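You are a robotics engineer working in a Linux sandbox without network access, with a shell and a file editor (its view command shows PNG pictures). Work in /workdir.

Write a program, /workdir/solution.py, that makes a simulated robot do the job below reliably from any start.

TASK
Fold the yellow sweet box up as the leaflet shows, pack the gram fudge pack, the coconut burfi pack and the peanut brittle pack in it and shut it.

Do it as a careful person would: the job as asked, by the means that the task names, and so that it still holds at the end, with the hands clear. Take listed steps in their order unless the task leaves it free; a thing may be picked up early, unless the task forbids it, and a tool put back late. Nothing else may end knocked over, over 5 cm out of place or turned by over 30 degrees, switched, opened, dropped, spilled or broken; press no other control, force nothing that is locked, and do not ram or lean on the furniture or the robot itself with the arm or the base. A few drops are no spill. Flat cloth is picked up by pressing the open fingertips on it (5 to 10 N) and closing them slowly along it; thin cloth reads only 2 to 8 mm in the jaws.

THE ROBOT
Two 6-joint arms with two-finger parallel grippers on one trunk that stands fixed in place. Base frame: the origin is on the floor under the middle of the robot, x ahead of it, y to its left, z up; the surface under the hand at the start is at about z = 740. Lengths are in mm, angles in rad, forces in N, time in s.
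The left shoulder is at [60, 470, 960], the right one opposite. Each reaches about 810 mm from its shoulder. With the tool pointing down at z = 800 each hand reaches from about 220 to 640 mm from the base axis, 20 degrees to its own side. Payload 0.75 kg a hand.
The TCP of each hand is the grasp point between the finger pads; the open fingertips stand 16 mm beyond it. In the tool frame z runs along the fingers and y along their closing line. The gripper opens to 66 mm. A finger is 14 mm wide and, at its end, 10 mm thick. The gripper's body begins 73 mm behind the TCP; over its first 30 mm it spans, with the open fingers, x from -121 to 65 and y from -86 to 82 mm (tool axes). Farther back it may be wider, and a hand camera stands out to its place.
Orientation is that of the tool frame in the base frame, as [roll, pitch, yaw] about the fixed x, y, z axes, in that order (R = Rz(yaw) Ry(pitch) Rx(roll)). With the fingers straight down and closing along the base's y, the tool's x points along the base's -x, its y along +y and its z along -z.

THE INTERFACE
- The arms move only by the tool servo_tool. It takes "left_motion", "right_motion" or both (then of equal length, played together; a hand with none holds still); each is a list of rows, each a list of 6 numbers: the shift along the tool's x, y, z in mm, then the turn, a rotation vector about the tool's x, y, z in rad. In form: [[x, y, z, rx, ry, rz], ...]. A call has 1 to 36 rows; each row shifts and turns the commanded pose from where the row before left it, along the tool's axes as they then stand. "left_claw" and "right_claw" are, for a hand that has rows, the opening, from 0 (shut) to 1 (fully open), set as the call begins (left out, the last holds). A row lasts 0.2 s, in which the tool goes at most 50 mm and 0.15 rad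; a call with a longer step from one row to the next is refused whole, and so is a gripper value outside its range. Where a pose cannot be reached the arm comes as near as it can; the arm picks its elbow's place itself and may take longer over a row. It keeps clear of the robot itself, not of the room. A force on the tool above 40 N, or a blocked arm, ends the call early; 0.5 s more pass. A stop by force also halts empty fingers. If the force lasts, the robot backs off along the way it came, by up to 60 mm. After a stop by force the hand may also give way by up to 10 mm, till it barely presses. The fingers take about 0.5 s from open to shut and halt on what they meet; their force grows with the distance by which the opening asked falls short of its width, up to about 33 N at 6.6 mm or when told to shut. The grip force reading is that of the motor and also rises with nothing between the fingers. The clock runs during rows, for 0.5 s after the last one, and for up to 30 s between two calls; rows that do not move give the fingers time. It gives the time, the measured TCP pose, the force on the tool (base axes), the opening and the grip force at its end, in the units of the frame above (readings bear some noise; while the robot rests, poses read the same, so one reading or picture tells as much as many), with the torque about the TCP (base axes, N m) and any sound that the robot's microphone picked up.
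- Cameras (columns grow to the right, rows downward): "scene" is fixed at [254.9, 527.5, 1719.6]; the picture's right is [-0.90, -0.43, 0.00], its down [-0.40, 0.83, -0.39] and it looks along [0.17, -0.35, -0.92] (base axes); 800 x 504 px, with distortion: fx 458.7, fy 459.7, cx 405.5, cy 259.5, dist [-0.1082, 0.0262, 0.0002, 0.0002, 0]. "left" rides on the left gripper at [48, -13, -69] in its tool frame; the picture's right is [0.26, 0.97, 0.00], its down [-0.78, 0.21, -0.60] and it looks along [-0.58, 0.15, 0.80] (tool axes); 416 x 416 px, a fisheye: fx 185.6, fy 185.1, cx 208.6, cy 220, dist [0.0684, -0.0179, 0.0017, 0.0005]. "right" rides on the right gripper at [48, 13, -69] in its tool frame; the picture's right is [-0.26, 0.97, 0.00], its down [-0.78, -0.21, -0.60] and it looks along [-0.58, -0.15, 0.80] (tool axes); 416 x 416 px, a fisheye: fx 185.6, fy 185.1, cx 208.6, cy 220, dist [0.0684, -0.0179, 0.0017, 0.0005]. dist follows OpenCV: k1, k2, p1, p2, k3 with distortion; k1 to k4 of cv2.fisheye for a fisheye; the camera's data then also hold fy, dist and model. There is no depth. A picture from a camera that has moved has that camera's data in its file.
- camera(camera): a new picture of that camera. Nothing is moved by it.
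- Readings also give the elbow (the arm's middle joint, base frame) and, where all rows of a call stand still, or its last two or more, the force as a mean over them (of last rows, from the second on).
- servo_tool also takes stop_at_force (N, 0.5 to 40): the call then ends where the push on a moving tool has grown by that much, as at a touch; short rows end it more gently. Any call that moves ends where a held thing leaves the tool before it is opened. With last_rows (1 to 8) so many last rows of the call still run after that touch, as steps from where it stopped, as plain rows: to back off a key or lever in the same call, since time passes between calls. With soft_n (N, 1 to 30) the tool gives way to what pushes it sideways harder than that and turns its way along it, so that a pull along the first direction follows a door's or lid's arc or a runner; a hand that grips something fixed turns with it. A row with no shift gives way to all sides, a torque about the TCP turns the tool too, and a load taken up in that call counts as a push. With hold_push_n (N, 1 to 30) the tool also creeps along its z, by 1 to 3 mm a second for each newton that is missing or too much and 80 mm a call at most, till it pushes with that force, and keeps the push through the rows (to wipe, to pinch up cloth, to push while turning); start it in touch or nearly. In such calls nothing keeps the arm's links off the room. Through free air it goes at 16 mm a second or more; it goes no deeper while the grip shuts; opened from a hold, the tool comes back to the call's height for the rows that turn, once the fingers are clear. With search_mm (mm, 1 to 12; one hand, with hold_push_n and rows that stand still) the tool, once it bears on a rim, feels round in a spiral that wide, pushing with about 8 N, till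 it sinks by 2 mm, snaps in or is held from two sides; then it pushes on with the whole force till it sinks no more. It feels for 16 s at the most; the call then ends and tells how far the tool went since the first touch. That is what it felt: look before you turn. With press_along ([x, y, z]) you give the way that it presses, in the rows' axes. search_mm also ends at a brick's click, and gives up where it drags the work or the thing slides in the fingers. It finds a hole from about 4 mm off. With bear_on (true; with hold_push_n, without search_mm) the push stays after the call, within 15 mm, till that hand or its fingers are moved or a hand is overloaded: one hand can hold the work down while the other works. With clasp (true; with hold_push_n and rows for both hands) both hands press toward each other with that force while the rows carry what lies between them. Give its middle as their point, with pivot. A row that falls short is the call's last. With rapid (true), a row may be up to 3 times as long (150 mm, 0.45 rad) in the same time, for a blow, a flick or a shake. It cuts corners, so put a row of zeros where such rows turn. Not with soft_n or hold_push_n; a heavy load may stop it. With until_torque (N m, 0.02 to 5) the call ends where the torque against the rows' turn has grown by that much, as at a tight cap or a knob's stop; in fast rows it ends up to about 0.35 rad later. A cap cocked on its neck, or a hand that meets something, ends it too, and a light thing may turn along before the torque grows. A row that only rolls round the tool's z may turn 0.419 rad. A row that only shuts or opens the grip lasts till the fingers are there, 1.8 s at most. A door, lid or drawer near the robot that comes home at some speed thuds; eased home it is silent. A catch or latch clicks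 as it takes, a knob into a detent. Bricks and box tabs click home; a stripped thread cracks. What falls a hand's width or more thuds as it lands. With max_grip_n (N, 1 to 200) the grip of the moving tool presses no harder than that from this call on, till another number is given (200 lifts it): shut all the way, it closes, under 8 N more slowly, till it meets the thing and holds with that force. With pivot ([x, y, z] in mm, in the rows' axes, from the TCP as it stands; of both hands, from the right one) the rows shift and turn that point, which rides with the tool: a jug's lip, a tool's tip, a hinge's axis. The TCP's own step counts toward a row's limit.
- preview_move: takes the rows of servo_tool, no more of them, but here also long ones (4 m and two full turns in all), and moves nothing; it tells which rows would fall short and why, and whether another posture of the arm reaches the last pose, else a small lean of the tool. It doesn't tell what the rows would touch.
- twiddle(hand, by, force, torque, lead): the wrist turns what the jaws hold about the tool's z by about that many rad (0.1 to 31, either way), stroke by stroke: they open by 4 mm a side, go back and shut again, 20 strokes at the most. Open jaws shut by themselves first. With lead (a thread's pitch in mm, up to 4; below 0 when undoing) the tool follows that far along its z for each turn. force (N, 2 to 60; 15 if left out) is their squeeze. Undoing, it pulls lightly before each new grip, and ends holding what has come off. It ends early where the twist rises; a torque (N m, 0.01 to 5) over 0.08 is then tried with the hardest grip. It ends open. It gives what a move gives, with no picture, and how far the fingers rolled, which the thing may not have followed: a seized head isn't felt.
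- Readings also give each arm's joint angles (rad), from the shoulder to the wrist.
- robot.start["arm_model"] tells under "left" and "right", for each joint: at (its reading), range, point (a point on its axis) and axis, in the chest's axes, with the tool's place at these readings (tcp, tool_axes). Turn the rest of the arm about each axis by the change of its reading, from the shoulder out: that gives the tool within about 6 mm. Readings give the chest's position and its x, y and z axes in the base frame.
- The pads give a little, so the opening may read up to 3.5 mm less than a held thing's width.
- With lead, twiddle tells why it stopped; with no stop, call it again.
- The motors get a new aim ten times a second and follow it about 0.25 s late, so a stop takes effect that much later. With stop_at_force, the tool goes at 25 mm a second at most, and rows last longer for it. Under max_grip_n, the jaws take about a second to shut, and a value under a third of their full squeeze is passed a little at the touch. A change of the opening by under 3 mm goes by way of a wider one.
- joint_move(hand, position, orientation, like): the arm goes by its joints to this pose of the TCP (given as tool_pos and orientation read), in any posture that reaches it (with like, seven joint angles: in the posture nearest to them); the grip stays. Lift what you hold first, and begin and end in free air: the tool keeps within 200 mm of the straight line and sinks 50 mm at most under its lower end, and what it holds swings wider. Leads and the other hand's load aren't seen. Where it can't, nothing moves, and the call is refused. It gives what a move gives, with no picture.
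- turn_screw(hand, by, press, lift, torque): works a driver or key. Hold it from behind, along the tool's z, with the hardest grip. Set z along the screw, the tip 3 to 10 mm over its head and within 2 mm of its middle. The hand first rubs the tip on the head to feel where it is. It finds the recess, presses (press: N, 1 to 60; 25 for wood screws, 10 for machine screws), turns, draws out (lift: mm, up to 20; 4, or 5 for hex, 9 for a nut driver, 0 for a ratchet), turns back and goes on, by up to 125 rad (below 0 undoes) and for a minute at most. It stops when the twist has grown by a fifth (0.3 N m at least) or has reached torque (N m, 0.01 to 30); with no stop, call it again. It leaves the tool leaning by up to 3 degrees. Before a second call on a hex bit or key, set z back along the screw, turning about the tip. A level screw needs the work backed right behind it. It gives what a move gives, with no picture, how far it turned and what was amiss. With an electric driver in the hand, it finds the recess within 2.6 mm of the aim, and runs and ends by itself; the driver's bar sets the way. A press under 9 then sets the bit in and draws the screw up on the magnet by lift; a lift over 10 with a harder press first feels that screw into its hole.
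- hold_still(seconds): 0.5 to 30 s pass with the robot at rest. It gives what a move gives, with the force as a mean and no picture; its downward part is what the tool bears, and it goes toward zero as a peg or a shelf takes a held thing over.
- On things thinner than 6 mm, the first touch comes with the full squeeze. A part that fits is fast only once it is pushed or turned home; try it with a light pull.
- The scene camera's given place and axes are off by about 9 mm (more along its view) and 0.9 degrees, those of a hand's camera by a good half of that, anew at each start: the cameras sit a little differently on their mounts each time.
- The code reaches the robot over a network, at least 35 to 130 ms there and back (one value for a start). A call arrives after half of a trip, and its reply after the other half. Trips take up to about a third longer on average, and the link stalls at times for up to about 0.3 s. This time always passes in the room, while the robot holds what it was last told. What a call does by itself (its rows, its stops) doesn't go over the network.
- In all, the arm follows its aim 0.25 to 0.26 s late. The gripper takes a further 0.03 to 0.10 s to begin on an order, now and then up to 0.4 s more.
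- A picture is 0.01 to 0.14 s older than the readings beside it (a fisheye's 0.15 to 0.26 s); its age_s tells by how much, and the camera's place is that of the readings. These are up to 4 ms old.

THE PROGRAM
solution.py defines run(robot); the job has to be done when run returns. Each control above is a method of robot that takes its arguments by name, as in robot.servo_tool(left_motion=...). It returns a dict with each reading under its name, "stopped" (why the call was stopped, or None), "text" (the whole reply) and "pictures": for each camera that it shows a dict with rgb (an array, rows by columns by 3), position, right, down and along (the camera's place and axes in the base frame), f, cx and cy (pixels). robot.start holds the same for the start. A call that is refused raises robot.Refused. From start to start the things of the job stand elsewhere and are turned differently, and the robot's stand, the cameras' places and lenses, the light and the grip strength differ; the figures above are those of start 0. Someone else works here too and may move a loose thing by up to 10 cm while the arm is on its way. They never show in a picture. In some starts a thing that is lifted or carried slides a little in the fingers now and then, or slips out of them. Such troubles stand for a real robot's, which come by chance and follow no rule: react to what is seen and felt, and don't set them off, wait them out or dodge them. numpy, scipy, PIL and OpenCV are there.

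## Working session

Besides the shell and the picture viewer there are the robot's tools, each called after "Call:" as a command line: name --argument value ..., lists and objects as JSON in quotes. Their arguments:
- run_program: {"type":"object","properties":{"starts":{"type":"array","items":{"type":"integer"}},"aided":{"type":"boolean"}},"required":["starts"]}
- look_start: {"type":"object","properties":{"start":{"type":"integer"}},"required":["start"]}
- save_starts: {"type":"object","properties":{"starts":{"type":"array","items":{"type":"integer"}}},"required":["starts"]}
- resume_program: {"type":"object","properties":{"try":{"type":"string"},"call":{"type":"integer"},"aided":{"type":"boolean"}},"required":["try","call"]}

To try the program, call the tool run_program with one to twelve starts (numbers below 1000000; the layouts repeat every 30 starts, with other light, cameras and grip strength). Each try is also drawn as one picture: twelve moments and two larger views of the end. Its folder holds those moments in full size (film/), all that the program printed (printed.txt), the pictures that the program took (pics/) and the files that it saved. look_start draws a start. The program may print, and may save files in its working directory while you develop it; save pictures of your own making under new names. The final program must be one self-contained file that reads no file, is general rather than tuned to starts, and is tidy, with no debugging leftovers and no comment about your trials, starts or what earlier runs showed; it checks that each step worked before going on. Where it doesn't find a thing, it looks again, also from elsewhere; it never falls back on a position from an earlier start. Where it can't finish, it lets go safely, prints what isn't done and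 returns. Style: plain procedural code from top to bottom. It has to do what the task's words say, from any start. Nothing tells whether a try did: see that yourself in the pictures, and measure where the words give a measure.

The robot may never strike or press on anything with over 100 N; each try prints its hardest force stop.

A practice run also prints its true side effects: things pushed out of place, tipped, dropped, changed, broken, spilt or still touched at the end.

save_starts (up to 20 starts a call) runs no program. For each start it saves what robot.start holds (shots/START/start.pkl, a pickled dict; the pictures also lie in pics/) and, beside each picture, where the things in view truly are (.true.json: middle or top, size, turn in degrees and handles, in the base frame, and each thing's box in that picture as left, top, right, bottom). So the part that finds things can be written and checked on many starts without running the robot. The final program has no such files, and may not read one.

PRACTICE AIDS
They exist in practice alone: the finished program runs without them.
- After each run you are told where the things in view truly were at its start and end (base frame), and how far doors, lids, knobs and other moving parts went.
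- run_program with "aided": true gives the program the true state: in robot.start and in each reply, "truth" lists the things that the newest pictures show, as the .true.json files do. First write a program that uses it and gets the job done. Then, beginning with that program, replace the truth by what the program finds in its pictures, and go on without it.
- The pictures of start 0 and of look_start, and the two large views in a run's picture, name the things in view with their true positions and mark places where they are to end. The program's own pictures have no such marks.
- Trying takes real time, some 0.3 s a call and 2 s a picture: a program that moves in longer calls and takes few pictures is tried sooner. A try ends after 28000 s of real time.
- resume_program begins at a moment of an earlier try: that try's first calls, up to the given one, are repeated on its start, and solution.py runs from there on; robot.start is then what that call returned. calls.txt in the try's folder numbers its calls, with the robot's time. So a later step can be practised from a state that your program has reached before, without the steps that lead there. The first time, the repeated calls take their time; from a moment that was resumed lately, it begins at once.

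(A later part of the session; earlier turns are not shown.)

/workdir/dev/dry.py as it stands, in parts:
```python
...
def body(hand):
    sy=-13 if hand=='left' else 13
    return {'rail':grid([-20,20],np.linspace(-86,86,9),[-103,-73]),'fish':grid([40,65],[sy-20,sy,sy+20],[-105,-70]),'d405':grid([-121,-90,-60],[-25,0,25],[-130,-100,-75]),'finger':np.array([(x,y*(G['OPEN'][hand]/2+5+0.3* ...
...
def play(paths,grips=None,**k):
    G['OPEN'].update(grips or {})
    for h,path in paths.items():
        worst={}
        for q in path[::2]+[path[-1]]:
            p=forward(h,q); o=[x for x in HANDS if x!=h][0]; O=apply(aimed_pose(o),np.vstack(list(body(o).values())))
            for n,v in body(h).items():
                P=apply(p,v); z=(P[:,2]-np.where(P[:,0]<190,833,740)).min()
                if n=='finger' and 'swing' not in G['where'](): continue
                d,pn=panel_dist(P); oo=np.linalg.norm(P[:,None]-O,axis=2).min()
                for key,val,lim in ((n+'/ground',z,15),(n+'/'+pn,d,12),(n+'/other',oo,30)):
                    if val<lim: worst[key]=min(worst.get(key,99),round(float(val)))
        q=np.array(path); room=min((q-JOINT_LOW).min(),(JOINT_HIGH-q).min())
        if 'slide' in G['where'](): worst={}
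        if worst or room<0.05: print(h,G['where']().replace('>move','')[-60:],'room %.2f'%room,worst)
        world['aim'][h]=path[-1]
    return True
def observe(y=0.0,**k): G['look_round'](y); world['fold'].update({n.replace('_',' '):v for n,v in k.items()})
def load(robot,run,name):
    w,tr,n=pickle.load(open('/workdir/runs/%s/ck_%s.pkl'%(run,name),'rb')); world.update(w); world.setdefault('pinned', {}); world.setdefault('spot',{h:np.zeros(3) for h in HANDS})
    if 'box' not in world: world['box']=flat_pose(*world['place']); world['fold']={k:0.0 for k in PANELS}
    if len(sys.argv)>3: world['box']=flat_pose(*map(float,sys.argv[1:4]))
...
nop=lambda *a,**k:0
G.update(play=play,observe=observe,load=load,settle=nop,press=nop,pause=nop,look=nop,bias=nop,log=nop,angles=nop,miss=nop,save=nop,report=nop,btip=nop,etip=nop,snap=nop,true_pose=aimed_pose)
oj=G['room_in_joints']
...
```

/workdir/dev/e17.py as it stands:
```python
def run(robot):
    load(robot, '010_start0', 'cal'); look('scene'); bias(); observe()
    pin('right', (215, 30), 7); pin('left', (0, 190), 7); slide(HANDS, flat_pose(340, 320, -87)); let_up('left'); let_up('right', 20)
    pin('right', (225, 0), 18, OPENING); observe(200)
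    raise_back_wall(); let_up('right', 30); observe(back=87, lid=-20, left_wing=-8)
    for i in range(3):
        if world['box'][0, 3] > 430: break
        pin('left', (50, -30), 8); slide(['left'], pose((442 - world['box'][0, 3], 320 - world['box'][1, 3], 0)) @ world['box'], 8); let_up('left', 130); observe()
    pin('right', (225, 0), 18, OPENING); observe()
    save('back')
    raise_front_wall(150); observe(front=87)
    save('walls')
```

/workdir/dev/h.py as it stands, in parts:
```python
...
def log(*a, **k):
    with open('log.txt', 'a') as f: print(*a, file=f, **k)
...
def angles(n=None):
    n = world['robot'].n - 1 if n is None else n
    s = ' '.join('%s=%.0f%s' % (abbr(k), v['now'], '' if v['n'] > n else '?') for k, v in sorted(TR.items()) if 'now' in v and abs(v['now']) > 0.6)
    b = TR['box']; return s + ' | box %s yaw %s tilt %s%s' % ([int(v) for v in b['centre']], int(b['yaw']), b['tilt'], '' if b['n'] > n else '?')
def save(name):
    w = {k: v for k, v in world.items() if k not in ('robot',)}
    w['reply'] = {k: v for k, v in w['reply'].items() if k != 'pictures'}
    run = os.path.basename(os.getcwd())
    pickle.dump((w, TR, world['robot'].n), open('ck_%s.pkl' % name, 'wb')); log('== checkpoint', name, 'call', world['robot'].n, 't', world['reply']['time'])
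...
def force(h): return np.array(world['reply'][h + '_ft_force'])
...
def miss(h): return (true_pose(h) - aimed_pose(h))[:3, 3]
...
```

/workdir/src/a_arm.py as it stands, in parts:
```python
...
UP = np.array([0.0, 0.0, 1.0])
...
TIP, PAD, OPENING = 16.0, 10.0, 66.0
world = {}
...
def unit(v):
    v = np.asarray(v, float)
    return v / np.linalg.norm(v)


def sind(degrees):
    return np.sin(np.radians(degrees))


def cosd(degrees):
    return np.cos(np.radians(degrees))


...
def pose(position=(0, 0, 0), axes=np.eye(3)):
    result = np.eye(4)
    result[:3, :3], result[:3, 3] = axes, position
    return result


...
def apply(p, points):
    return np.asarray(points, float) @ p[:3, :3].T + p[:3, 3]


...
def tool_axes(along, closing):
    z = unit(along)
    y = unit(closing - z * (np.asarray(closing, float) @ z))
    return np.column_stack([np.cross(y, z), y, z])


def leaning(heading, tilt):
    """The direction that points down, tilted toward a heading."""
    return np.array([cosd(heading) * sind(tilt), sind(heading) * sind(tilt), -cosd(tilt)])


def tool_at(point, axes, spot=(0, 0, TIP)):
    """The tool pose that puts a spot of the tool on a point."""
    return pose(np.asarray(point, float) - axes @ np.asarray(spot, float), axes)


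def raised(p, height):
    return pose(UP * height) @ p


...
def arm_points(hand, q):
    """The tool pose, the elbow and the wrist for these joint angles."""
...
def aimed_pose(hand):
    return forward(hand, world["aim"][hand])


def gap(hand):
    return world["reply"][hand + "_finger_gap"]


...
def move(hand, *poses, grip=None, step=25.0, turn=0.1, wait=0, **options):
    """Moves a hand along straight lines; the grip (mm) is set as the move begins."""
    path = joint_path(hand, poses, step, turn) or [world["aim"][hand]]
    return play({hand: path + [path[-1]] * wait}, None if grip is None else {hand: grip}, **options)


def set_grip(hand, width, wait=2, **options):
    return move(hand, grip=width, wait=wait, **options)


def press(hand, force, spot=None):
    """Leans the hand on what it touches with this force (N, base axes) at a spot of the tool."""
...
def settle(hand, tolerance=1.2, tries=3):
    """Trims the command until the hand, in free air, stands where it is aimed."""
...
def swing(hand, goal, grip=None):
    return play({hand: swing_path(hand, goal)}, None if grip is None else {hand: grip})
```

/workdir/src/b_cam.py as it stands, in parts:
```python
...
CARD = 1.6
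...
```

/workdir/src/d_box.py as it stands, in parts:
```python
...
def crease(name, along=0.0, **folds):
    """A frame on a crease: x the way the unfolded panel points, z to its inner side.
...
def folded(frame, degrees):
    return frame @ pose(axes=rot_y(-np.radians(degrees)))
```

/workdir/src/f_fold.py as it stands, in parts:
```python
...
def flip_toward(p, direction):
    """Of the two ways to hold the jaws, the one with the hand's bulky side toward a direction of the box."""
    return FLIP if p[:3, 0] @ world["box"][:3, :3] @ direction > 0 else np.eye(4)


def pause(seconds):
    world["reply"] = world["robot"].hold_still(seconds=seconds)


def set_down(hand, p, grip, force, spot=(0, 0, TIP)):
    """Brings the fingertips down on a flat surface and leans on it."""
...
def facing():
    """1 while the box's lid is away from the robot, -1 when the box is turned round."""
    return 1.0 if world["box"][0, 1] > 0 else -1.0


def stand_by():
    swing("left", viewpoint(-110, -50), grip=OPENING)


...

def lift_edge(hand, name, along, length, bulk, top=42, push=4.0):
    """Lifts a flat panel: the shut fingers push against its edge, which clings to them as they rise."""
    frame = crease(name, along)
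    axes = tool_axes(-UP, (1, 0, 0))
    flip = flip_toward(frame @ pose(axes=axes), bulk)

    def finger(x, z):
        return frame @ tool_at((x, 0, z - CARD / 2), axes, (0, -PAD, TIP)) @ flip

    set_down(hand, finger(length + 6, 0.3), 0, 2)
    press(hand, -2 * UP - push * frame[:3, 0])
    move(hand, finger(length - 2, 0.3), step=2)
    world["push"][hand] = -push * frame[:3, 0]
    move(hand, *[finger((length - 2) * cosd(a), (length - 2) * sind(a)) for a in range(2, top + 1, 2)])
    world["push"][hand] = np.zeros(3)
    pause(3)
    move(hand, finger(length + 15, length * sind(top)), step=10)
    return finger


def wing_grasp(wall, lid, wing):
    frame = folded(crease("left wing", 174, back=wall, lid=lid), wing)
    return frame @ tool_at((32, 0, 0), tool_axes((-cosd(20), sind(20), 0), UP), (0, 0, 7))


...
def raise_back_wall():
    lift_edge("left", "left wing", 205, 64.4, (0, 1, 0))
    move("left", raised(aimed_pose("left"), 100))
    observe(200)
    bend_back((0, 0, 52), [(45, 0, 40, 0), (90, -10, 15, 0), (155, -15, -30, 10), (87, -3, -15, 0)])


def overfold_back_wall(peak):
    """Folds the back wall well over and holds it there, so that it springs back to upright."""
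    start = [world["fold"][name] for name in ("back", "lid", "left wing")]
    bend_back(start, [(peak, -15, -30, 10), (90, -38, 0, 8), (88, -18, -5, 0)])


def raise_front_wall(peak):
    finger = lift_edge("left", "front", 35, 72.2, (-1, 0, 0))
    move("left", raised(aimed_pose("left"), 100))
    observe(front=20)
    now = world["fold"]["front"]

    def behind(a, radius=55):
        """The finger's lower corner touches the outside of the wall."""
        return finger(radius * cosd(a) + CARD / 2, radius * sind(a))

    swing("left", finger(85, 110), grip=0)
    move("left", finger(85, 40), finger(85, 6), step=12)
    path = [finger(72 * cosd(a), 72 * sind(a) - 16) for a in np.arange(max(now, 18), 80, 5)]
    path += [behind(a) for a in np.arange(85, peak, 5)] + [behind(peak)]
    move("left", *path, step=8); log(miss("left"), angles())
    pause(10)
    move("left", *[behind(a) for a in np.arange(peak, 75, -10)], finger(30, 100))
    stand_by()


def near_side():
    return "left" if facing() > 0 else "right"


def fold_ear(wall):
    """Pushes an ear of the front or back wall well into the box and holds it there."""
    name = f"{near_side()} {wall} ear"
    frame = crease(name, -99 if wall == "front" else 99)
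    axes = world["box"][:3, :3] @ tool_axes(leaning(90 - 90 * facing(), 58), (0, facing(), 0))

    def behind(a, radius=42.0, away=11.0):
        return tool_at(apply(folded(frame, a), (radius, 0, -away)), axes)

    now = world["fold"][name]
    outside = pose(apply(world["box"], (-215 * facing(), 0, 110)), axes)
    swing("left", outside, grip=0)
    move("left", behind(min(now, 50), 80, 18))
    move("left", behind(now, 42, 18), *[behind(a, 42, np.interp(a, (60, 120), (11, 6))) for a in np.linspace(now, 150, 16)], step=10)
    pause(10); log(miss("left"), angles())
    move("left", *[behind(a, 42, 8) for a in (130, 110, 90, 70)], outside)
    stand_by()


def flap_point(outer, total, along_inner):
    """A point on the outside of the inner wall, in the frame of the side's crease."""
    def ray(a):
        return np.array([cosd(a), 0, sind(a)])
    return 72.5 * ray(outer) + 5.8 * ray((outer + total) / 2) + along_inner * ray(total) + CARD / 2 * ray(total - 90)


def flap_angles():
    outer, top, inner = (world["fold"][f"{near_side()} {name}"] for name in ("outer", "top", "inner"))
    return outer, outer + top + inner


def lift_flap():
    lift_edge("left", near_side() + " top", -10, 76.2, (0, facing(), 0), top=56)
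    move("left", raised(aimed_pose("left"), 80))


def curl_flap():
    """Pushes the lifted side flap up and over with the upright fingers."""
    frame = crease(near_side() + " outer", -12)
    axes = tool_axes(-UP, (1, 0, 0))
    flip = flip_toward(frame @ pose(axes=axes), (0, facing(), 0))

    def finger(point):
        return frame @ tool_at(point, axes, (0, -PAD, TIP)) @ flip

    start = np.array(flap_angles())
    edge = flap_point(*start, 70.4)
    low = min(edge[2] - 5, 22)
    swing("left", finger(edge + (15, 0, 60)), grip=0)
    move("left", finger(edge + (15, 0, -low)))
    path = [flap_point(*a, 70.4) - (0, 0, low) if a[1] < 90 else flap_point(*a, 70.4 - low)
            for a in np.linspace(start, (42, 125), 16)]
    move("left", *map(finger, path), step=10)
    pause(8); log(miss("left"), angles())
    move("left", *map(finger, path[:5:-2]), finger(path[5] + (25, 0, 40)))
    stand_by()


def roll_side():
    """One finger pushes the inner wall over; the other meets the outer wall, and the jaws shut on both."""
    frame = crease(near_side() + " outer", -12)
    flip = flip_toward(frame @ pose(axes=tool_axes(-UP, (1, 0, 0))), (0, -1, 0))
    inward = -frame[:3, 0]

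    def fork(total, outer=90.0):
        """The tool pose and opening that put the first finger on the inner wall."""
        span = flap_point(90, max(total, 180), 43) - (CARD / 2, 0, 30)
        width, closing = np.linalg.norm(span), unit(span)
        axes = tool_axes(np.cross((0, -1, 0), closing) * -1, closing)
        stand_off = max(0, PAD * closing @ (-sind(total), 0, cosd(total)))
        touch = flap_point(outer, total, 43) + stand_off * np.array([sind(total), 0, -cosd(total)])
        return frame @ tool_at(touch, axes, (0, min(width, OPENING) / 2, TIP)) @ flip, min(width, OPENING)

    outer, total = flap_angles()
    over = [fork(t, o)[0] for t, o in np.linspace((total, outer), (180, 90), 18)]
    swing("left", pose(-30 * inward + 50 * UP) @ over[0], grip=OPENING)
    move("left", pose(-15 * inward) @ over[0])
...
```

```bash
cd /workdir
python3 - <<'E'
import re
s=open('src/f_fold.py').read()
a=s.index('def lift_edge'); b=s.index('def wing_grasp')
s=s[:a]+'''def lift_edge(name, along, length, bulk, top, push=4.0):
    """Lifts a flat panel: the shut fingers push against its edge, which clings to them as they rise.

    Returns the pose of the fingers as a function of where their leading corner is."""
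    frame = crease(name, along)
    flip = flip_toward(frame @ pose(axes=tool_axes(-UP, (1, 0, 0))), bulk)

    def finger(x, z, tilt=0.0):
        return frame @ tool_at((x, 0, z - CARD / 2), tool_axes(leaning(180, tilt), (1, 0, 0)), (0, -PAD, TIP)) @ flip

    set_down("left", finger(length + 6, 0.3), 0, 2)
    press("left", -2 * UP - push * frame[:3, 0])
    move("left", finger(length - 2, 0.3), step=2)
    world["push"]["left"] = -push * frame[:3, 0]
    move("left", *[finger((length - 2) * cosd(a), (length - 2) * sind(a)) for a in range(2, top + 1, 2)])
    return finger


def crease_up(name, along, length, bulk, top):
    """Lifts a flat panel far enough that it stays clear of the table."""
    finger = lift_edge(name, along, length, bulk, top)
    world["push"]["left"] = np.zeros(3)
    pause(3)
    move("left", finger(length + 15, length * sind(top)), step=10)
    move("left", raised(aimed_pose("left"), 90))


'''+s[b:]
s=s.replace('''    lift_edge("left", "left wing", 205, 64.4, (0, 1, 0))
    move("left", raised(aimed_pose("left"), 100))
''','''    crease_up("left wing", 205, 64.4, (0, 1, 0), 42)
''')
s=s.replace("[(peak, -15, -30, 10), (90, -38, 0, 8), (88, -18, -5, 0)]","[(peak, -15, -30, 10), (87, -3, -15, 0)]")
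a=s.index('def raise_front_wall'); b=s.index('def near_side')
s=s[:a]+'''def raise_front_wall(peak):
    """Lifts the front wall, pushes it well over and holds it there."""
    finger = lift_edge("front", 86, 72.2, (-1, 0, 0), 56); log(miss("left"), angles())

    def behind(a):
        radius = np.interp(a, (90, 150), (54, 48))
        return finger(radius * cosd(a) + CARD / 2, radius * sind(a) + 2 * CARD, np.interp(a, (90, 150), (0, 12)))

    world["push"]["left"] *= 0.5
    move("left", behind(90), step=6); log(miss("left"), angles())
    world["push"]["left"] = np.zeros(3)
    move("left", *map(behind, np.linspace(90, peak, 11)))
    press("left", -2 * UP, (0, 0, TIP))
    pause(10); log(miss("left"), angles())
    world["push"]["left"] = np.zeros(3)
    move("left", *map(behind, np.linspace(peak, 70, 9)), finger(25, 130))
    stand_by()


'''+s[b:]
s=s.replace('''    lift_edge("left", near_side() + " top", -10, 76.2, (0, facing(), 0), top=56)
    move("left", raised(aimed_pose("left"), 80))
''','''    crease_up(near_side() + " top", -10, 76.2, (0, facing(), 0), 56)
''')
open('src/f_fold.py','w').write(s)
s=open('dev/e17.py').read()
s=s.replace("(50, -30)","(60, -55)").replace("    save('walls')\n","""    save('walls')
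    fold_ear('front'); observe(left_front_ear=88)
    fold_ear('back'); observe(left_back_ear=88)
    save('ears')
""")
open('dev/e17.py','w').write(s)
E
./b dev/e17.py; python3 dev/dry.py
```

```text
left fold_ear:859:275 room 0.21 {'fish/left front ear': 6}
left fold_ear:859:275 room 0.28 {'rail/left wing': 2}
left fold_ear:861:275 room 0.43 {'rail/left wing': 3}
dry ok
```

```bash
cd /workdir; python3 - <<'E'
s=open('src/f_fold.py').read()
a=s.index('def fold_ear'); b=s.index('def flap_point')
s=s[:a]+'''def fold_ear(wall):
    """Pushes an ear of the front or back wall well into the box and holds it there."""
    name = f"{near_side()} {wall} ear"
    frame = crease(name, -99 if wall == "front" else 99)

    def behind(a, radius=42.0, away=11.0):
        heading = 90 - facing() * (90 - (np.interp(a, (50, 150), (0, 40)) if wall == "back" else -10))
        axes = tool_axes(leaning(heading, 50), leaning(heading + 90, 90))
        return tool_at(apply(folded(frame, a), (radius, 0, -away)), world["box"][:3, :3] @ axes)

    now = world["fold"][name]
    start = behind(min(now, 50), 80, 18)
    swing("left", raised(start @ pose((0, 0, -40)), 50), grip=0)
    move("left", start)
    move("left", behind(now, 42, 18),
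         *[behind(a, 42, np.interp(a, (60, 120), (11, 6))) for a in np.linspace(now, 150, 16)], step=10)
    pause(10); log(miss("left"), angles())
    move("left", *[behind(a, 42, 8) for a in (130, 110, 90, 70)], raised(behind(70) @ pose((0, 0, -80)), 40))
    stand_by()


'''+s[b:]
open('src/f_fold.py','w').write(s)
s=open('dev/dry.py').read()
s=s.replace("""            for n,v in body(h).items():
                P=apply(p,v); z""","""            _,el,wr=arm_points(h,q); parts={n:apply(p,v) for n,v in body(h).items()}
            parts['forearm']=np.array([el+(wr-el)*t+d for t in np.linspace(0,1,9) for d in 30*np.vstack([np.eye(3),-np.eye(3)])])
            for n,P in parts.items():
                z""")
open('dev/dry.py','w').write(s)
E
./b dev/e17.py; python3 dev/dry.py
```

```text
left fold_ear:860:275 room 0.34 {'rail/front': 9}
left fold_ear:863:275 room 0.37 {'rail/front': 10}
dry ok
```

Call:
resume_program --try "010_start0" --call 46 --aided true

```text
start 0: the program ran to its end; ended at 403 s after 184 calls; force stops 0; side effects: sweet box right inner is still touched; picture: runs/039_start0/film.png
truly, at the start (base frame, mm): yellow sweet box middle [347.0, 310.0, 741.0], turned -107.0 degrees; gram fudge pack middle [419.0, -28.0, 753.0], turned -109.0 degrees; yellow sweet box inside top [351.0, 309.0, 742.0], turned -107.0 degrees; coconut burfi pack middle [489.0, -54.0, 753.0], turned -114.0 degrees; peanut brittle pack middle [559.0, -81.0, 753.0], turned -110.0 degrees; yellow sweet box back wall middle [440.0, 282.0, 741.0], turned to -0.0 degrees (shut 90.0, open 0.0); yellow sweet box front wall middle [254.0, 338.0, 741.0], turned to 0.0 degrees (shut 90.0, open 0.0); yellow sweet box left outer wall middle [385.0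, 438.0, 741.0], turned to -0.0 degrees (shut 90.0, open 0.0); yellow sweet box left back ear middle [474.0, 399.0, 741.0], turned to 0.0 degrees (shut 90.0, open 0.0); yellow sweet box left front ear middle [290.0, 454.0, 741.0], turned to -0.0 degrees (shut 90.0, open 0.0); yellow sweet box left wall top middle [397.0, 476.0, 741.0], turned to 0.0 degrees (shut 90.0, open 0.0); yellow sweet box right outer wall middle [309.0, 182.0, 741.0], turned to 0.0 degrees (shut 90.0, open 0.0); yellow sweet box right back ear middle [404.0, 166.0, 741.0], turned to 0.0 degrees (shut 90.0, open 0.0); yellow sweet box right front ear middle [220.0, 221.0, 741.0], turned to -0.0 degrees (shut 90.0, open 0.0); yellow sweet box left inner wall middle [408.0, 512.0, 741.0], turned to 0.0 degrees (shut 90.0, open 0.0); yellow sweet box lid middle [532.0, 255.0, 741.0], turned to -0.0 degrees (shut 90.0, open 0.0)
truly, at the end (base frame, mm): yellow sweet box middle [458.0, 312.0, 741.0], turned -91.0 degrees; gram fudge pack middle [419.0, -28.0, 753.0], turned -109.0 degrees; yellow sweet box inside top [462.0, 312.0, 742.0], turned -91.0 degrees; coconut burfi pack middle [489.0, -54.0, 753.0], turned -114.0 degrees; peanut brittle pack middle [559.0, -81.0, 753.0], turned -110.0 degrees; yellow sweet box right inner wall middle [454.0, 101.0, 741.0], turned to 0.4 degrees (shut 90.0, open 0.0); yellow sweet box right wall top middle [454.0, 139.0, 741.0], turned to -0.4 degrees (shut 90.0, open 0.0); yellow sweet box right outer wall middle [455.0, 178.0, 741.0], turned to 0.0 degrees (shut 90.0, open 0.0); yellow sweet box right front ear middle [382.0, 192.0, 774.0], turned to -0.4 degrees (shut 90.0, open 0.0); yellow sweet box right back ear middle [533.0, 190.0, 773.0],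 turned to -17.1 degrees (shut 90.0, open 0.0); small steel tray middle [489.0, -54.0, 744.0], turned -111.0 degrees; yellow sweet box left front ear middle [413.0, 408.0, 783.0], turned to 87.2 degrees (shut 90.0, open 0.0); yellow sweet box left lid wing middle [556.0, 424.0, 870.0], turned to -3.5 degrees (shut 90.0, open 0.0); yellow sweet box left back ear middle [503.0, 407.0, 782.0], turned to 87.1 degrees (shut 90.0, open 0.0); yellow sweet box right lid wing middle [549.0, 195.0, 870.0], turned to 0.1 degrees (shut 90.0, open 0.0); yellow sweet box lid middle [552.0, 310.0, 870.0], turned to -0.4 degrees (shut 90.0, open 0.0)
truly, parts that move: yellow sweet box back wall turns from 90 (shut) to 0 (open) degrees: -0 at the start, -0 to 89.1 on the way, 77.8 at the end; yellow sweet box front wall turns from 90 (shut) to 0 (open) degrees: 0 at the start, 0 to 134.5 on the way, 69.9 at the end; yellow sweet box left outer wall turns from 90 (shut) to 0 (open) degrees: -0 at the start, -0.8 to 0.3 on the way, -0.2 at the end; yellow sweet box left back ear turns from 90 (shut) to 0 (open) degrees: 0 at the start, -36 to 148.5 on the way, 87.1 at the end; yellow sweet box left front ear turns from 90 (shut) to 0 (open) degrees: -0 at the start, -0 to 151 on the way, 87.2 at the end; yellow sweet box left wall top turns from 90 (shut) to 0 (open) degrees: 0 at the start, 0 to 0.8 on the way, 0.7 at the end; yellow sweet box right outer wall turns from 90 (shut) to 0 (open) degrees: 0 at the start, -0.6 to 2.2 on the way, 0 at the end; yellow sweet box right back ear turns from 90 (shut) to 0 (open) degrees: 0 at the start, -36 to 0.1 on the way, -17.1 at the end
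```

```bash
cd /workdir; ./lastlog
```

```text
## /workdir/runs/039_start0
resume diff [-0.2  0.3  0.3] [-0.3  0.5  0.2]
obs1  | box [347, 310, 741] yaw -107 tilt 0
obs2  | box [343, 322, 741] yaw -91 tilt 0
obs3 llw=30 | box [347, 319, 741] yaw -92 tilt 0
shut 1.6 [3.7 0.4 3.9]
[1.  2.4 6.4] 1.7 bw=81? lbe=-36 llw=-30 lid=-10 rbe=-36 rfe=1? | box [347, 318, 741] yaw -92 tilt 0
obs4 bw=88 lbe=-17? llw=-4 lid=-3 rbe=-17 rfe=1 | box [347, 320, 741] yaw -92 tilt 0
obs5 bw=81 lbe=-17 llw=-4 lid=-1 rbe=-17 rfe=1 | box [424, 321, 741] yaw -88 tilt 0
obs6 bw=80 lbe=-17 llw=-4 lid=-1 rbe=-17 rfe=1 | box [441, 318, 741] yaw -87 tilt 0
obs7 bw=80 lbe=-17? llw=-4 lid=-1 rbe=-17 rfe=1 | box [438, 314, 741] yaw -87 tilt 0
== checkpoint back call 180 t 273.1
[10.2  8.   1.7] bw=83 fw=55 lbe=-17? llw=-4? lid=-1 rbe=-17 row=2 | box [456, 313, 745] yaw -91 tilt 2
[12.6  4.7 14.9] bw=83 fw=87 lbe=-17? llw=-4? lid=-1 rbe=-17 rfe=-2 row=2 | box [459, 312, 745] yaw -91 tilt 2
[-4.5 -1.6 -1.5] bw=83 fw=134 lbe=-17? llw=-4? lid=-1 rbe=-17 rfe=-1 | box [459, 312, 741] yaw -91 tilt 0
obs8 bw=83 fw=79 lbe=-17? llw=-4 lid=-1 rbe=-17 rfe=-1 | box [459, 312, 741] yaw -91 tilt 0
== checkpoint walls call 202 t 317.2
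[ 1.  -2.5  3.3] bw=83 fw=72 lbe=-17 lfe=149 llw=-4? lid=-1? rbe=-17 | box [459, 312, 741] yaw -91 tilt 0
obs9 bw=83? fw=71 lbe=-17? lfe=88 llw=-4 lid=-1 rbe=-17 | box [459, 312, 741] yaw -91 tilt 0
[-0.1 -1.3  2.1] bw=78 fw=71 lbe=147 lfe=88 llw=-4 lwt=1 rbe=-17? | box [458, 312, 741] yaw -91 tilt 0
obs10 bw=78? fw=70 lbe=87 lfe=87 liw=1? llw=-4 lwt=1? rbe=-17 | box [458, 312, 741] yaw -91 tilt 0
== checkpoint ears call 230 t 402.5
```

```bash
cd /workdir; head -3 runs/039_start0/calls.txt | cut -c1-200; tail -2 runs/039_start0/calls.txt | cut -c1-200
python3 - <<'E'
s=open('src/f_fold.py').read()
a=s.index('def raise_front_wall'); b=s.index('def near_side')
s=s[:a]+'''def behind_front_wall(a):
    """The pose in which the shut fingers hold the front wall at this angle from outside."""
    finger = finger_on("front", 60, (-1, 0, 0))
    if a < 90:
        return finger(72 * cosd(a), 72 * sind(a) - 16)
    radius = np.interp(a, (90, 150), (56, 48))
    return finger(radius * cosd(a) + CARD / 2, radius * sind(a) + CARD, np.interp(a, (90, 150), (0, 12)))


def raise_front_wall():
    finger = lift_edge("front", 86, 72.2, (-1, 0, 0), 56); log(miss("left"), angles())
    world["push"]["left"] *= 0.3
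    move("left", finger(0, 54), finger(-18, 50), step=6); log(miss("left"), angles())
    world["push"]["left"] = np.zeros(3)
    pause(3)
    move("left", finger(65, 54), finger(65, 130))


def overfold_front_wall(peak):
    """Pushes the raised front wall well over and holds it there, so that it springs back to upright."""
    now = world["fold"]["front"]
    start = pose(-15 * world["box"][:3, 1]) @ behind_front_wall(now)
    swing("left", raised(start, 70), grip=0)
    move("left", start)
    move("left", *map(behind_front_wall, np.linspace(now, peak, 20)), step=10)
    press("left", -2 * UP, (0, 0, TIP))
    pause(10); log(miss("left"), angles())
    world["push"]["left"] = np.zeros(3)
    move("left", *map(behind_front_wall, np.linspace(peak, 65, 9)), raised(behind_front_wall(65), 80))


'''+s[b:]
a=s.index('def lift_edge'); b=s.index('    set_down("left", finger(length + 6')
s=s[:a]+'''def finger_on(name, along, bulk):
    """The pose of the shut fingers as a function of where their leading corner is, out from a crease and above it."""
    frame = crease(name, along)
    flip = flip_toward(frame @ pose(axes=tool_axes(-UP, (1, 0, 0))), bulk)

    def finger(x, z, tilt=0.0):
        return frame @ tool_at((x, 0, z - CARD / 2), tool_axes(leaning(180, tilt), (1, 0, 0)), (0, -PAD, TIP)) @ flip

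    return finger


def lift_edge(name, along, length, bulk, top, push=4.0):
    """Lifts a flat panel: the shut fingers push against its edge, which clings to them as they rise."""
    frame, finger = crease(name, along), finger_on(name, along, bulk)
'''+s[b:]
a=s.index('def curl_flap')
s=s[:a]+'''def curl_flap():
    """Pushes the lifted side flap up and over with the upright fingers."""
    finger = finger_on(near_side() + " outer", -30, (0, facing(), 0))
    start = np.array(flap_angles())
    edge = flap_point(*start, 70.4)[::2]
    low = min(edge[1] - 5, 22)
    swing("left", finger(*edge + (15, 60)), grip=0)
    move("left", finger(*edge + (15, -low)))
    path = [flap_point(*a, 70.4)[::2] - (0, low) if a[1] < 90 else flap_point(*a, 70.4 - low)[::2]
            for a in np.linspace(start, (35, 125), 16)]
    move("left", *[finger(*p) for p in path], step=10)
    pause(8); log(miss("left"), angles())
    move("left", *[finger(*p) for p in path[:5:-2]], finger(*path[5] + (25, 40)))


def roll_side():
    """One finger pushes the inner wall over; the other meets the outer wall, and the jaws shut on both."""
    along, lean = (-30, 13) if facing() > 0 else (-12, 0)
    frame = crease(near_side() + " outer", along)
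    inward = -frame[:3, 0]

    def fork(total, outer=90.0):
        """The tool pose and opening that put the first finger on the inner wall."""
        span = flap_point(90, max(total, 180), 43) - (CARD / 2, 0, 30)
        width, closing = min(np.linalg.norm(span), OPENING), -unit(span)
        axes = tool_axes(np.cross((0, 1, 0), closing) * cosd(lean) - (0, sind(lean), 0), closing)
        outside = np.array([sind(total), 0, -cosd(total)])
        touch = flap_point(outer, total, 43) + outside * max(0, PAD * closing @ outside)
        return frame @ tool_at(touch, axes, (0, -width / 2, TIP)), width

    outer, total = flap_angles()
    over = [fork(t, o)[0] for t, o in np.linspace((total, outer), (180, 90), 18)]
    swing("left", pose(-30 * inward + 50 * UP) @ over[0], grip=OPENING)
    move("left", pose(-15 * inward) @ over[0])
    settle("left")
    move("left", *over[:9], step=8); log(miss("left"), angles())
    press("left", 1.0 * inward, (0, 0, TIP))
    move("left", *over[9:], step=8); log(miss("left"), angles())
    for total in range(190, 271, 10):
        world["push"]["left"] = min(2.0, 1 + (total - 180) / 20) * inward
        p, width = fork(total)
        move("left", p, grip=width); log(total, miss("left"), gap("left"), angles())
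    set_grip("left", 0); log(miss("left"), gap("left"), angles())
    press("left", (0, 0, 0))
    set_grip("left", 30)
    move("left", aimed_pose("left") @ pose((0, 0, -90)))
'''
s=s.replace('''raised(behind(70) @ pose((0, 0, -80)), 40))
    stand_by()''','''raised(behind(70) @ pose((0, 0, -80)), 40))
    stand_by()''')
open('src/f_fold.py','w').write(s)
E
cat > dev/e18.py <<'E'
def run(robot):
    load(robot, '039_start0', 'ears'); observe()
    lift_flap(); observe(left_top=12, left_inner=12)
    curl_flap(); observe(left_outer=15, left_top=25, left_inner=25)
    save('curl')
    roll_side(); observe(left_outer=90, left_top=90, left_inner=90)
    save('side')
E
./b dev/e18.py; python3 dev/dry.py
```

```text
1 4.9 s servo_tool
2 5.0 s camera
3 14.8 s servo_tool
229 402.6 s camera
230 402.7 s camera
left curl_flap:909:275 room 0.53 {'d405/left wing': 12}
left curl_flap:911:275 room 0.68 {'d405/left wing': 12}
left roll_side:936:275 room 0.73 {'rail/left inner': 1}
left roll_side:940:275 room 0.64 {'rail/left inner': 6}
left roll_side:940:275 room 0.55 {'rail/left inner': 2}
left roll_side:940:275 room 0.47 {'rail/left inner': 3}
left roll_side:940:275 room 0.39 {'rail/left inner': 7}
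dry ok
```

Call:
resume_program --try "039_start0" --call 230 --aided true

```text
start 0: the program ran to its end; ended at 503 s after 56 calls; force stops 1, the hardest at 52 N; side effects: sweet box left side is still touched; sweet box left roll is still touched; sweet box left inner is still touched; picture: runs/040_start0/film.png
truly, at the start (base frame, mm): yellow sweet box middle [347.0, 310.0, 741.0], turned -107.0 degrees; gram fudge pack middle [419.0, -28.0, 753.0], turned -109.0 degrees; yellow sweet box inside top [351.0, 309.0, 742.0], turned -107.0 degrees; coconut burfi pack middle [489.0, -54.0, 753.0], turned -114.0 degrees; peanut brittle pack middle [559.0, -81.0, 753.0], turned -110.0 degrees; yellow sweet box back wall middle [440.0, 282.0, 741.0], turned to -0.0 degrees (shut 90.0, open 0.0); yellow sweet box front wall middle [254.0, 338.0, 741.0], turned to 0.0 degrees (shut 90.0, open 0.0); yellow sweet box left outer wall middle [385.0, 438.0, 741.0], turned to -0.0 degrees (shut 90.0, open 0.0); yellow sweet box left back ear middle [474.0, 399.0, 741.0], turned to 0.0 degrees (shut 90.0, open 0.0); yellow sweet box left front ear middle [290.0, 454.0, 741.0], turned to -0.0 degrees (shut 90.0, open 0.0); yellow sweet box left wall top middle [397.0, 476.0, 741.0], turned to 0.0 degrees (shut 90.0, open 0.0); yellow sweet box right outer wall middle [309.0, 182.0, 741.0], turned to 0.0 degrees (shut 90.0, open 0.0); yellow sweet box right back ear middle [404.0, 166.0, 741.0], turned to 0.0 degrees (shut 90.0, open 0.0); yellow sweet box right front ear middle [220.0, 221.0, 741.0], turned to -0.0 degrees (shut 90.0, open 0.0); yellow sweet box left inner wall middle [408.0, 512.0, 741.0], turned to 0.0 degrees (shut 90.0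, open 0.0); yellow sweet box lid middle [532.0, 255.0, 741.0], turned to -0.0 degrees (shut 90.0, open 0.0)
truly, at the end (base frame, mm): yellow sweet box middle [463.0, 310.0, 741.0], turned -93.0 degrees; gram fudge pack middle [419.0, -28.0, 753.0], turned -109.0 degrees; yellow sweet box inside top [467.0, 310.0, 742.0], turned -93.0 degrees; coconut burfi pack middle [489.0, -54.0, 753.0], turned -114.0 degrees; peanut brittle pack middle [559.0, -81.0, 753.0], turned -110.0 degrees; yellow sweet box right inner wall middle [451.0, 100.0, 741.0], turned to 0.1 degrees (shut 90.0, open 0.0); yellow sweet box left wall top middle [468.0, 405.0, 817.0], turned to 17.3 degrees (shut 90.0, open 0.0); yellow sweet box left inner wall middle [467.0, 376.0, 798.0], turned to 108.6 degrees (shut 90.0, open 0.0); yellow sweet box left front ear middle [423.0, 406.0, 783.0], turned to 92.2 degrees (shut 90.0, open 0.0); yellow sweet box left outer wall middle [468.0, 407.0, 778.0], turned to 90.8 degrees (shut 90.0, open 0.0); yellow sweet box right wall top middle [454.0, 138.0, 741.0], turned to -0.1 degrees (shut 90.0, open 0.0); yellow sweet box left back ear middle [511.0, 401.0, 781.0], turned to 92.4 degrees (shut 90.0, open 0.0); yellow sweet box right outer wall middle [456.0, 177.0, 741.0], turned to 0.0 degrees (shut 90.0, open 0.0); yellow sweet box front wall middle [391.0, 314.0, 775.0], turned to 72.2 degrees (shut 90.0, open 0.0); yellow sweet box back wall middle [533.0, 307.0, 777.0], turned to 76.8 degrees (shut 90.0, open 0.0); yellow sweet box right front ear middle [384.0, 193.0, 774.0], turned to -0.7 degrees (shut 90.0, open 0.0)
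truly, parts that move: yellow sweet box back wall turns from 90 (shut) to 0 (open) degrees: -0 at the start, -0 to 90 on the way, 76.8 at the end; yellow sweet box front wall turns from 90 (shut) to 0 (open) degrees: 0 at the start, -0.1 to 136.3 on the way, 72.2 at the end; yellow sweet box left outer wall turns from 90 (shut) to 0 (open) degrees: -0 at the start, -1.1 to 94.4 on the way, 90.8 at the end; yellow sweet box left back ear turns from 90 (shut) to 0 (open) degrees: 0 at the start, -38.6 to 147.3 on the way, 92.4 at the end; yellow sweet box left front ear turns from 90 (shut) to 0 (open) degrees: -0 at the start, -1.1 to 149.7 on the way, 92.2 at the end; yellow sweet box left wall top turns from 90 (shut) to 0 (open) degrees: 0 at the start, 0 to 18.7 on the way, 17.3 at the end; yellow sweet box right outer wall turns from 90 (shut) to 0 (open) degrees: 0 at the start, -0.9 to 2 on the way, 0 at the end; yellow sweet box right back ear turns from 90 (shut) to 0 (open) degrees: 0 at the start, -38.6 to 0.2 on the way, -17.9 at the end
```

```bash
cd /workdir; ./lastlog
```

```text
## /workdir/runs/040_start0
resume diff [ 0.2 -0.1 -0.2] [-0.3 -0.1  0.1]
obs1 bw=78? fw=71 lbe=86 lfe=88 liw=1? llw=-3 lwt=1? lid=-1 rbe=-18 rfe=-1 | box [457, 311, 741] yaw -92 tilt 0
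obs2 bw=78? fw=71 lbe=86 lfe=87 liw=32? llw=-3 lid=-2 rbe=-18 rfe=-1 | box [458, 311, 741] yaw -92 tilt 0
[-1.1 -0.7  2.7] bw=78? fw=71? lbe=86 lfe=87 liw=88 llw=-3 low=28 lwt=10 lid=-2? rbe=-18 rfe=-1 | box [458, 311, 744] yaw -92 tilt 1
obs3 bw=78? fw=71 lbe=86 lfe=87 liw=50 llw=-3 low=12 lwt=1? lid=-2 rbe=-18 rfe=-1 | box [458, 311, 741] yaw -92 tilt 0
== checkpoint curl call 269 t 473.9
[4.  6.2 0.8] bw=78? fw=71? lbe=86 lfe=87 liw=82 llw=-3? low=33 lwt=8 lid=-2? rbe=-18 rfe=-1 riw=1 row=1 rwt=1 | box [458, 311, 748] yaw -92 tilt 3
[4.3 1.8 0.9] bw=76 fw=71 lbe=89 lfe=89 liw=88 llw=-3? low=88 lwt=8 lid=-2? rbe=-18? rfe=-1 | box [458, 311, 741] yaw -92 tilt 0
190 [ 5.4 -0.6  4.4] 60.9 bw=76 fw=71 lbe=97 lfe=95 liw=90 llw=-3? low=92 lwt=8 lid=-2? rbe=-18? rfe=-1 | box [458, 311, 741] yaw -92 tilt 0
200 [ 7.  -2.5  5.9] 56.8 bw=76 fw=71 lbe=102 lfe=99 liw=96 llw=-3? low=93 lwt=9 lid=-2? rbe=-18? rfe=-1 | box [458, 311, 741] yaw -92 tilt 0
210 [ 8.5 -2.  10.9] 47.5 bw=77 fw=72 lbe=109 lfe=103 liw=99 llw=-3? low=94 lwt=10 lid=-2? rbe=-18? rfe=-1 | box [458, 311, 741] yaw -92 tilt 0
220 [ 9.5 -3.5 14.9] 43.9 bw=77 fw=72 lbe=104 lfe=100 liw=102 llw=-3? low=93 lwt=10 lid=-2? rbe=-18? rfe=-1 | box [458, 311, 741] yaw -92 tilt 0
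230 [10.8 -2.3 18.4] 38.4 bw=76 fw=71 lbe=95 lfe=92 liw=112 llw=-3? low=91 lwt=6 lid=-2? rbe=-18? rfe=-1 | box [458, 311, 741] yaw -92 tilt 0
240 [11.7 -3.5 20.3] 34.4 bw=77 fw=71 lbe=90 lfe=90 liw=112 llw=-3? low=90 lwt=13 lid=-2? rbe=-18? rfe=-1 | box [459, 310, 741] yaw -92 tilt 0
250 [12.9 -6.2 21.9] 32.6 bw=77 fw=72 lbe=90 lfe=90 liw=113 llw=-3? low=90 lwt=15 lid=-2? rbe=-18? rfe=-1 | box [459, 310, 741] yaw -92 tilt 0
260 [15.3 -9.5 22.9] 31.1 bw=77 fw=72 lbe=90 lfe=90 liw=112 llw=-3? low=90 lwt=19 lid=-2? rbe=-18? rfe=-1 | box [461, 310, 741] yaw -93 tilt 0
  STOP 286 stopped in row 2 (left hand): the force on the tool passed its limit at 52 N (the readings roll_side:940>move:275
```

```bash
cd /workdir
python3 - <<'E'
s=open('src/f_fold.py').read()
s=s.replace("[(45, 0, 40, 0), (90, -10, 15, 0), (155, -15, -30, 10), (87, -3, -15, 0)]","[(45, 0, 40, 0), (90, -10, 15, 0), (140, -35, -15, 0), (168, -55, -15, 10), (110, -10, -15, 0), (90, 8, -10, 0)]")
s=s.replace('''    press("left", -2 * UP, (0, 0, TIP))
    pause(10); log(miss("left"), angles())
''','''    for f in (0, 2, 5):
        press("left", -f * UP, (0, 0, TIP)); log(f, miss("left"), force("left"), angles())
    pause(10); log(miss("left"), angles())
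''')
open('src/f_fold.py','w').write(s)
s=open('dev/e17.py').read()
s=s.replace("raise_front_wall(150); observe(front=87)","raise_front_wall(); observe(front=50); overfold_front_wall(162); observe(front=90)")
open('dev/e17.py','w').write(s)
s=open('dev/dry.py').read()
s=s.replace("snap=nop,","snap=nop,force=nop,")
open('dev/dry.py','w').write(s)
E
./b dev/e17.py; python3 dev/dry.py
```

```text
left raise_back_wall:818>bend_back:803:275 room 0.62 {'d405/ground': 8, 'd405/left inner': 8}
left raise_back_wall:818>bend_back:803:275 room 0.56 {'d405/ground': -20, 'd405/left inner': 1}
left raise_back_wall:818>bend_back:803:275 room 0.58 {'d405/ground': -14, 'd405/left inner': 3}
left fold_ear:877:275 room 0.29 {'rail/left wing': 12, 'rail/left back ear': 11}
left fold_ear:877:275 room 0.34 {'rail/front': 9}
left fold_ear:880:275 room 0.37 {'rail/front': 11}
dry ok
```

```bash
cd /workdir; sed -i 's/(140, -35, -15, 0), (168, -55, -15, 10), (110, -10, -15, 0), (90, 8, -10, 0)/(140, -28, -28, 0), (167, -44, -42, 10), (120, -15, -20, 0), (90, 8, 5, 0)/' src/f_fold.py; ./b dev/e17.py; python3 dev/dry.py
```

```text
left fold_ear:877:275 room 0.29 {'rail/left wing': 12, 'rail/left back ear': 11}
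left fold_ear:877:275 room 0.34 {'rail/front': 9}
left fold_ear:880:275 room 0.37 {'rail/front': 11}
dry ok
```

Call:
resume_program --try "010_start0" --call 46 --aided true

```text
start 0: the program crashed; ended at 384 s after 190 calls; force stops 0; side effects: sweet box right inner is still touched; picture: runs/041_start0/film.png
truly, at the start (base frame, mm): yellow sweet box middle [347.0, 310.0, 741.0], turned -107.0 degrees; gram fudge pack middle [419.0, -28.0, 753.0], turned -109.0 degrees; yellow sweet box inside top [351.0, 309.0, 742.0], turned -107.0 degrees; coconut burfi pack middle [489.0, -54.0, 753.0], turned -114.0 degrees; peanut brittle pack middle [559.0, -81.0, 753.0], turned -110.0 degrees; yellow sweet box back wall middle [440.0, 282.0, 741.0], turned to -0.0 degrees (shut 90.0, open 0.0); yellow sweet box front wall middle [254.0, 338.0, 741.0], turned to 0.0 degrees (shut 90.0, open 0.0); yellow sweet box left outer wall middle [385.0, 438.0, 741.0], turned to -0.0 degrees (shut 90.0, open 0.0); yellow sweet box left back ear middle [474.0, 399.0, 741.0], turned to 0.0 degrees (shut 90.0, open 0.0); yellow sweet box left front ear middle [290.0, 454.0, 741.0], turned to -0.0 degrees (shut 90.0, open 0.0); yellow sweet box left wall top middle [397.0, 476.0, 741.0], turned to 0.0 degrees (shut 90.0, open 0.0); yellow sweet box right outer wall middle [309.0, 182.0, 741.0], turned to 0.0 degrees (shut 90.0, open 0.0); yellow sweet box right back ear middle [404.0, 166.0, 741.0], turned to 0.0 degrees (shut 90.0, open 0.0); yellow sweet box right front ear middle [220.0, 221.0, 741.0], turned to -0.0 degrees (shut 90.0, open 0.0); yellow sweet box left inner wall middle [408.0, 512.0, 741.0], turned to 0.0 degrees (shut 90.0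, open 0.0); yellow sweet box lid middle [532.0, 255.0, 741.0], turned to -0.0 degrees (shut 90.0, open 0.0)
truly, at the end (base frame, mm): yellow sweet box middle [481.0, 312.0, 741.0], turned -96.0 degrees; gram fudge pack middle [419.0, -28.0, 753.0], turned -109.0 degrees; yellow sweet box inside top [485.0, 311.0, 743.0], turned -96.0 degrees; coconut burfi pack middle [489.0, -54.0, 753.0], turned -114.0 degrees; peanut brittle pack middle [559.0, -81.0, 753.0], turned -110.0 degrees; yellow sweet box right inner wall middle [460.0, 102.0, 741.0], turned to 0.2 degrees (shut 90.0, open 0.0); yellow sweet box right wall top middle [464.0, 140.0, 741.0], turned to -0.2 degrees (shut 90.0, open 0.0); yellow sweet box right outer wall middle [468.0, 179.0, 741.0], turned to -0.0 degrees (shut 90.0, open 0.0); yellow sweet box right front ear middle [398.0, 201.0, 777.0], turned to -27.6 degrees (shut 90.0, open 0.0); small steel tray middle [489.0, -54.0, 744.0], turned -111.0 degrees; yellow sweet box right back ear middle [549.0, 189.0, 775.0], turned to -38.2 degrees (shut 90.0, open 0.0); yellow sweet box left front ear middle [435.0, 439.0, 776.0], turned to 3.6 degrees (shut 90.0, open 0.0); yellow sweet box left lid wing middle [567.0, 418.0, 873.0], turned to -8.1 degrees (shut 90.0, open 0.0); yellow sweet box right lid wing middle [541.0, 191.0, 874.0], turned to 0.1 degrees (shut 90.0, open 0.0); yellow sweet box front wall middle [422.0, 318.0, 777.0], turned to 93.5 degrees (shut 90.0, open 0.0); yellow sweet box lid middle [552.0, 305.0, 873.0], turned to -2.6 degrees (shut 90.0, open 0.0)
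truly, parts that move: yellow sweet box back wall turns from 90 (shut) to 0 (open) degrees: -0 at the start, -0 to 122.4 on the way, 86.7 at the end; yellow sweet box front wall turns from 90 (shut) to 0 (open) degrees: 0 at the start, 0 to 157.4 on the way, 93.5 at the end; yellow sweet box left outer wall turns from 90 (shut) to 0 (open) degrees: -0 at the start, -1.1 to 2.5 on the way, 0 at the end; yellow sweet box left back ear turns from 90 (shut) to 0 (open) degrees: 0 at the start, -66.1 to 0.1 on the way, -36 at the end; yellow sweet box left front ear turns from 90 (shut) to 0 (open) degrees: -0 at the start, -55.5 to 4.4 on the way, 3.6 at the end; yellow sweet box left wall top turns from 90 (shut) to 0 (open) degrees: 0 at the start, 0 to 1.2 on the way, 1.2 at the end; yellow sweet box right outer wall turns from 90 (shut) to 0 (open) degrees: 0 at the start, -8.8 to 0.3 on the way, -0 at the end; yellow sweet box right back ear turns from 90 (shut) to 0 (open) degrees: 0 at the start, -69.8 to 0.4 on the way, -38.2 at the end
Traceback (most recent call last):
  File "solution.py", line 1054, in run
    fold_ear('back'); observe(left_back_ear=88)
    ~~~~~~~~^^^^^^^^
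  File "solution.py", line 875, in fold_ear
    swing("left", raised(start @ pose((0, 0, -40)), 50), grip=0)
    ~~~~~^^^^^^^^^^^^^^^^^^^^^^^^^^^^^^^^^^^^^^^^^^^^^^^^^^^^^^^
  File "solution.py", line 320, in swing
    return play({hand: swing_path(hand, goal)}, None if grip is None else {hand: grip})
                       ~~~~~~~~~~^^^^^^^^^^^^
  File "solution.py", line 312, in swing_path
    raise Trouble(f"the {hand} arm cannot reach where it is needed")
<run_path>.Trouble: the left arm cannot reach where it is needed
```

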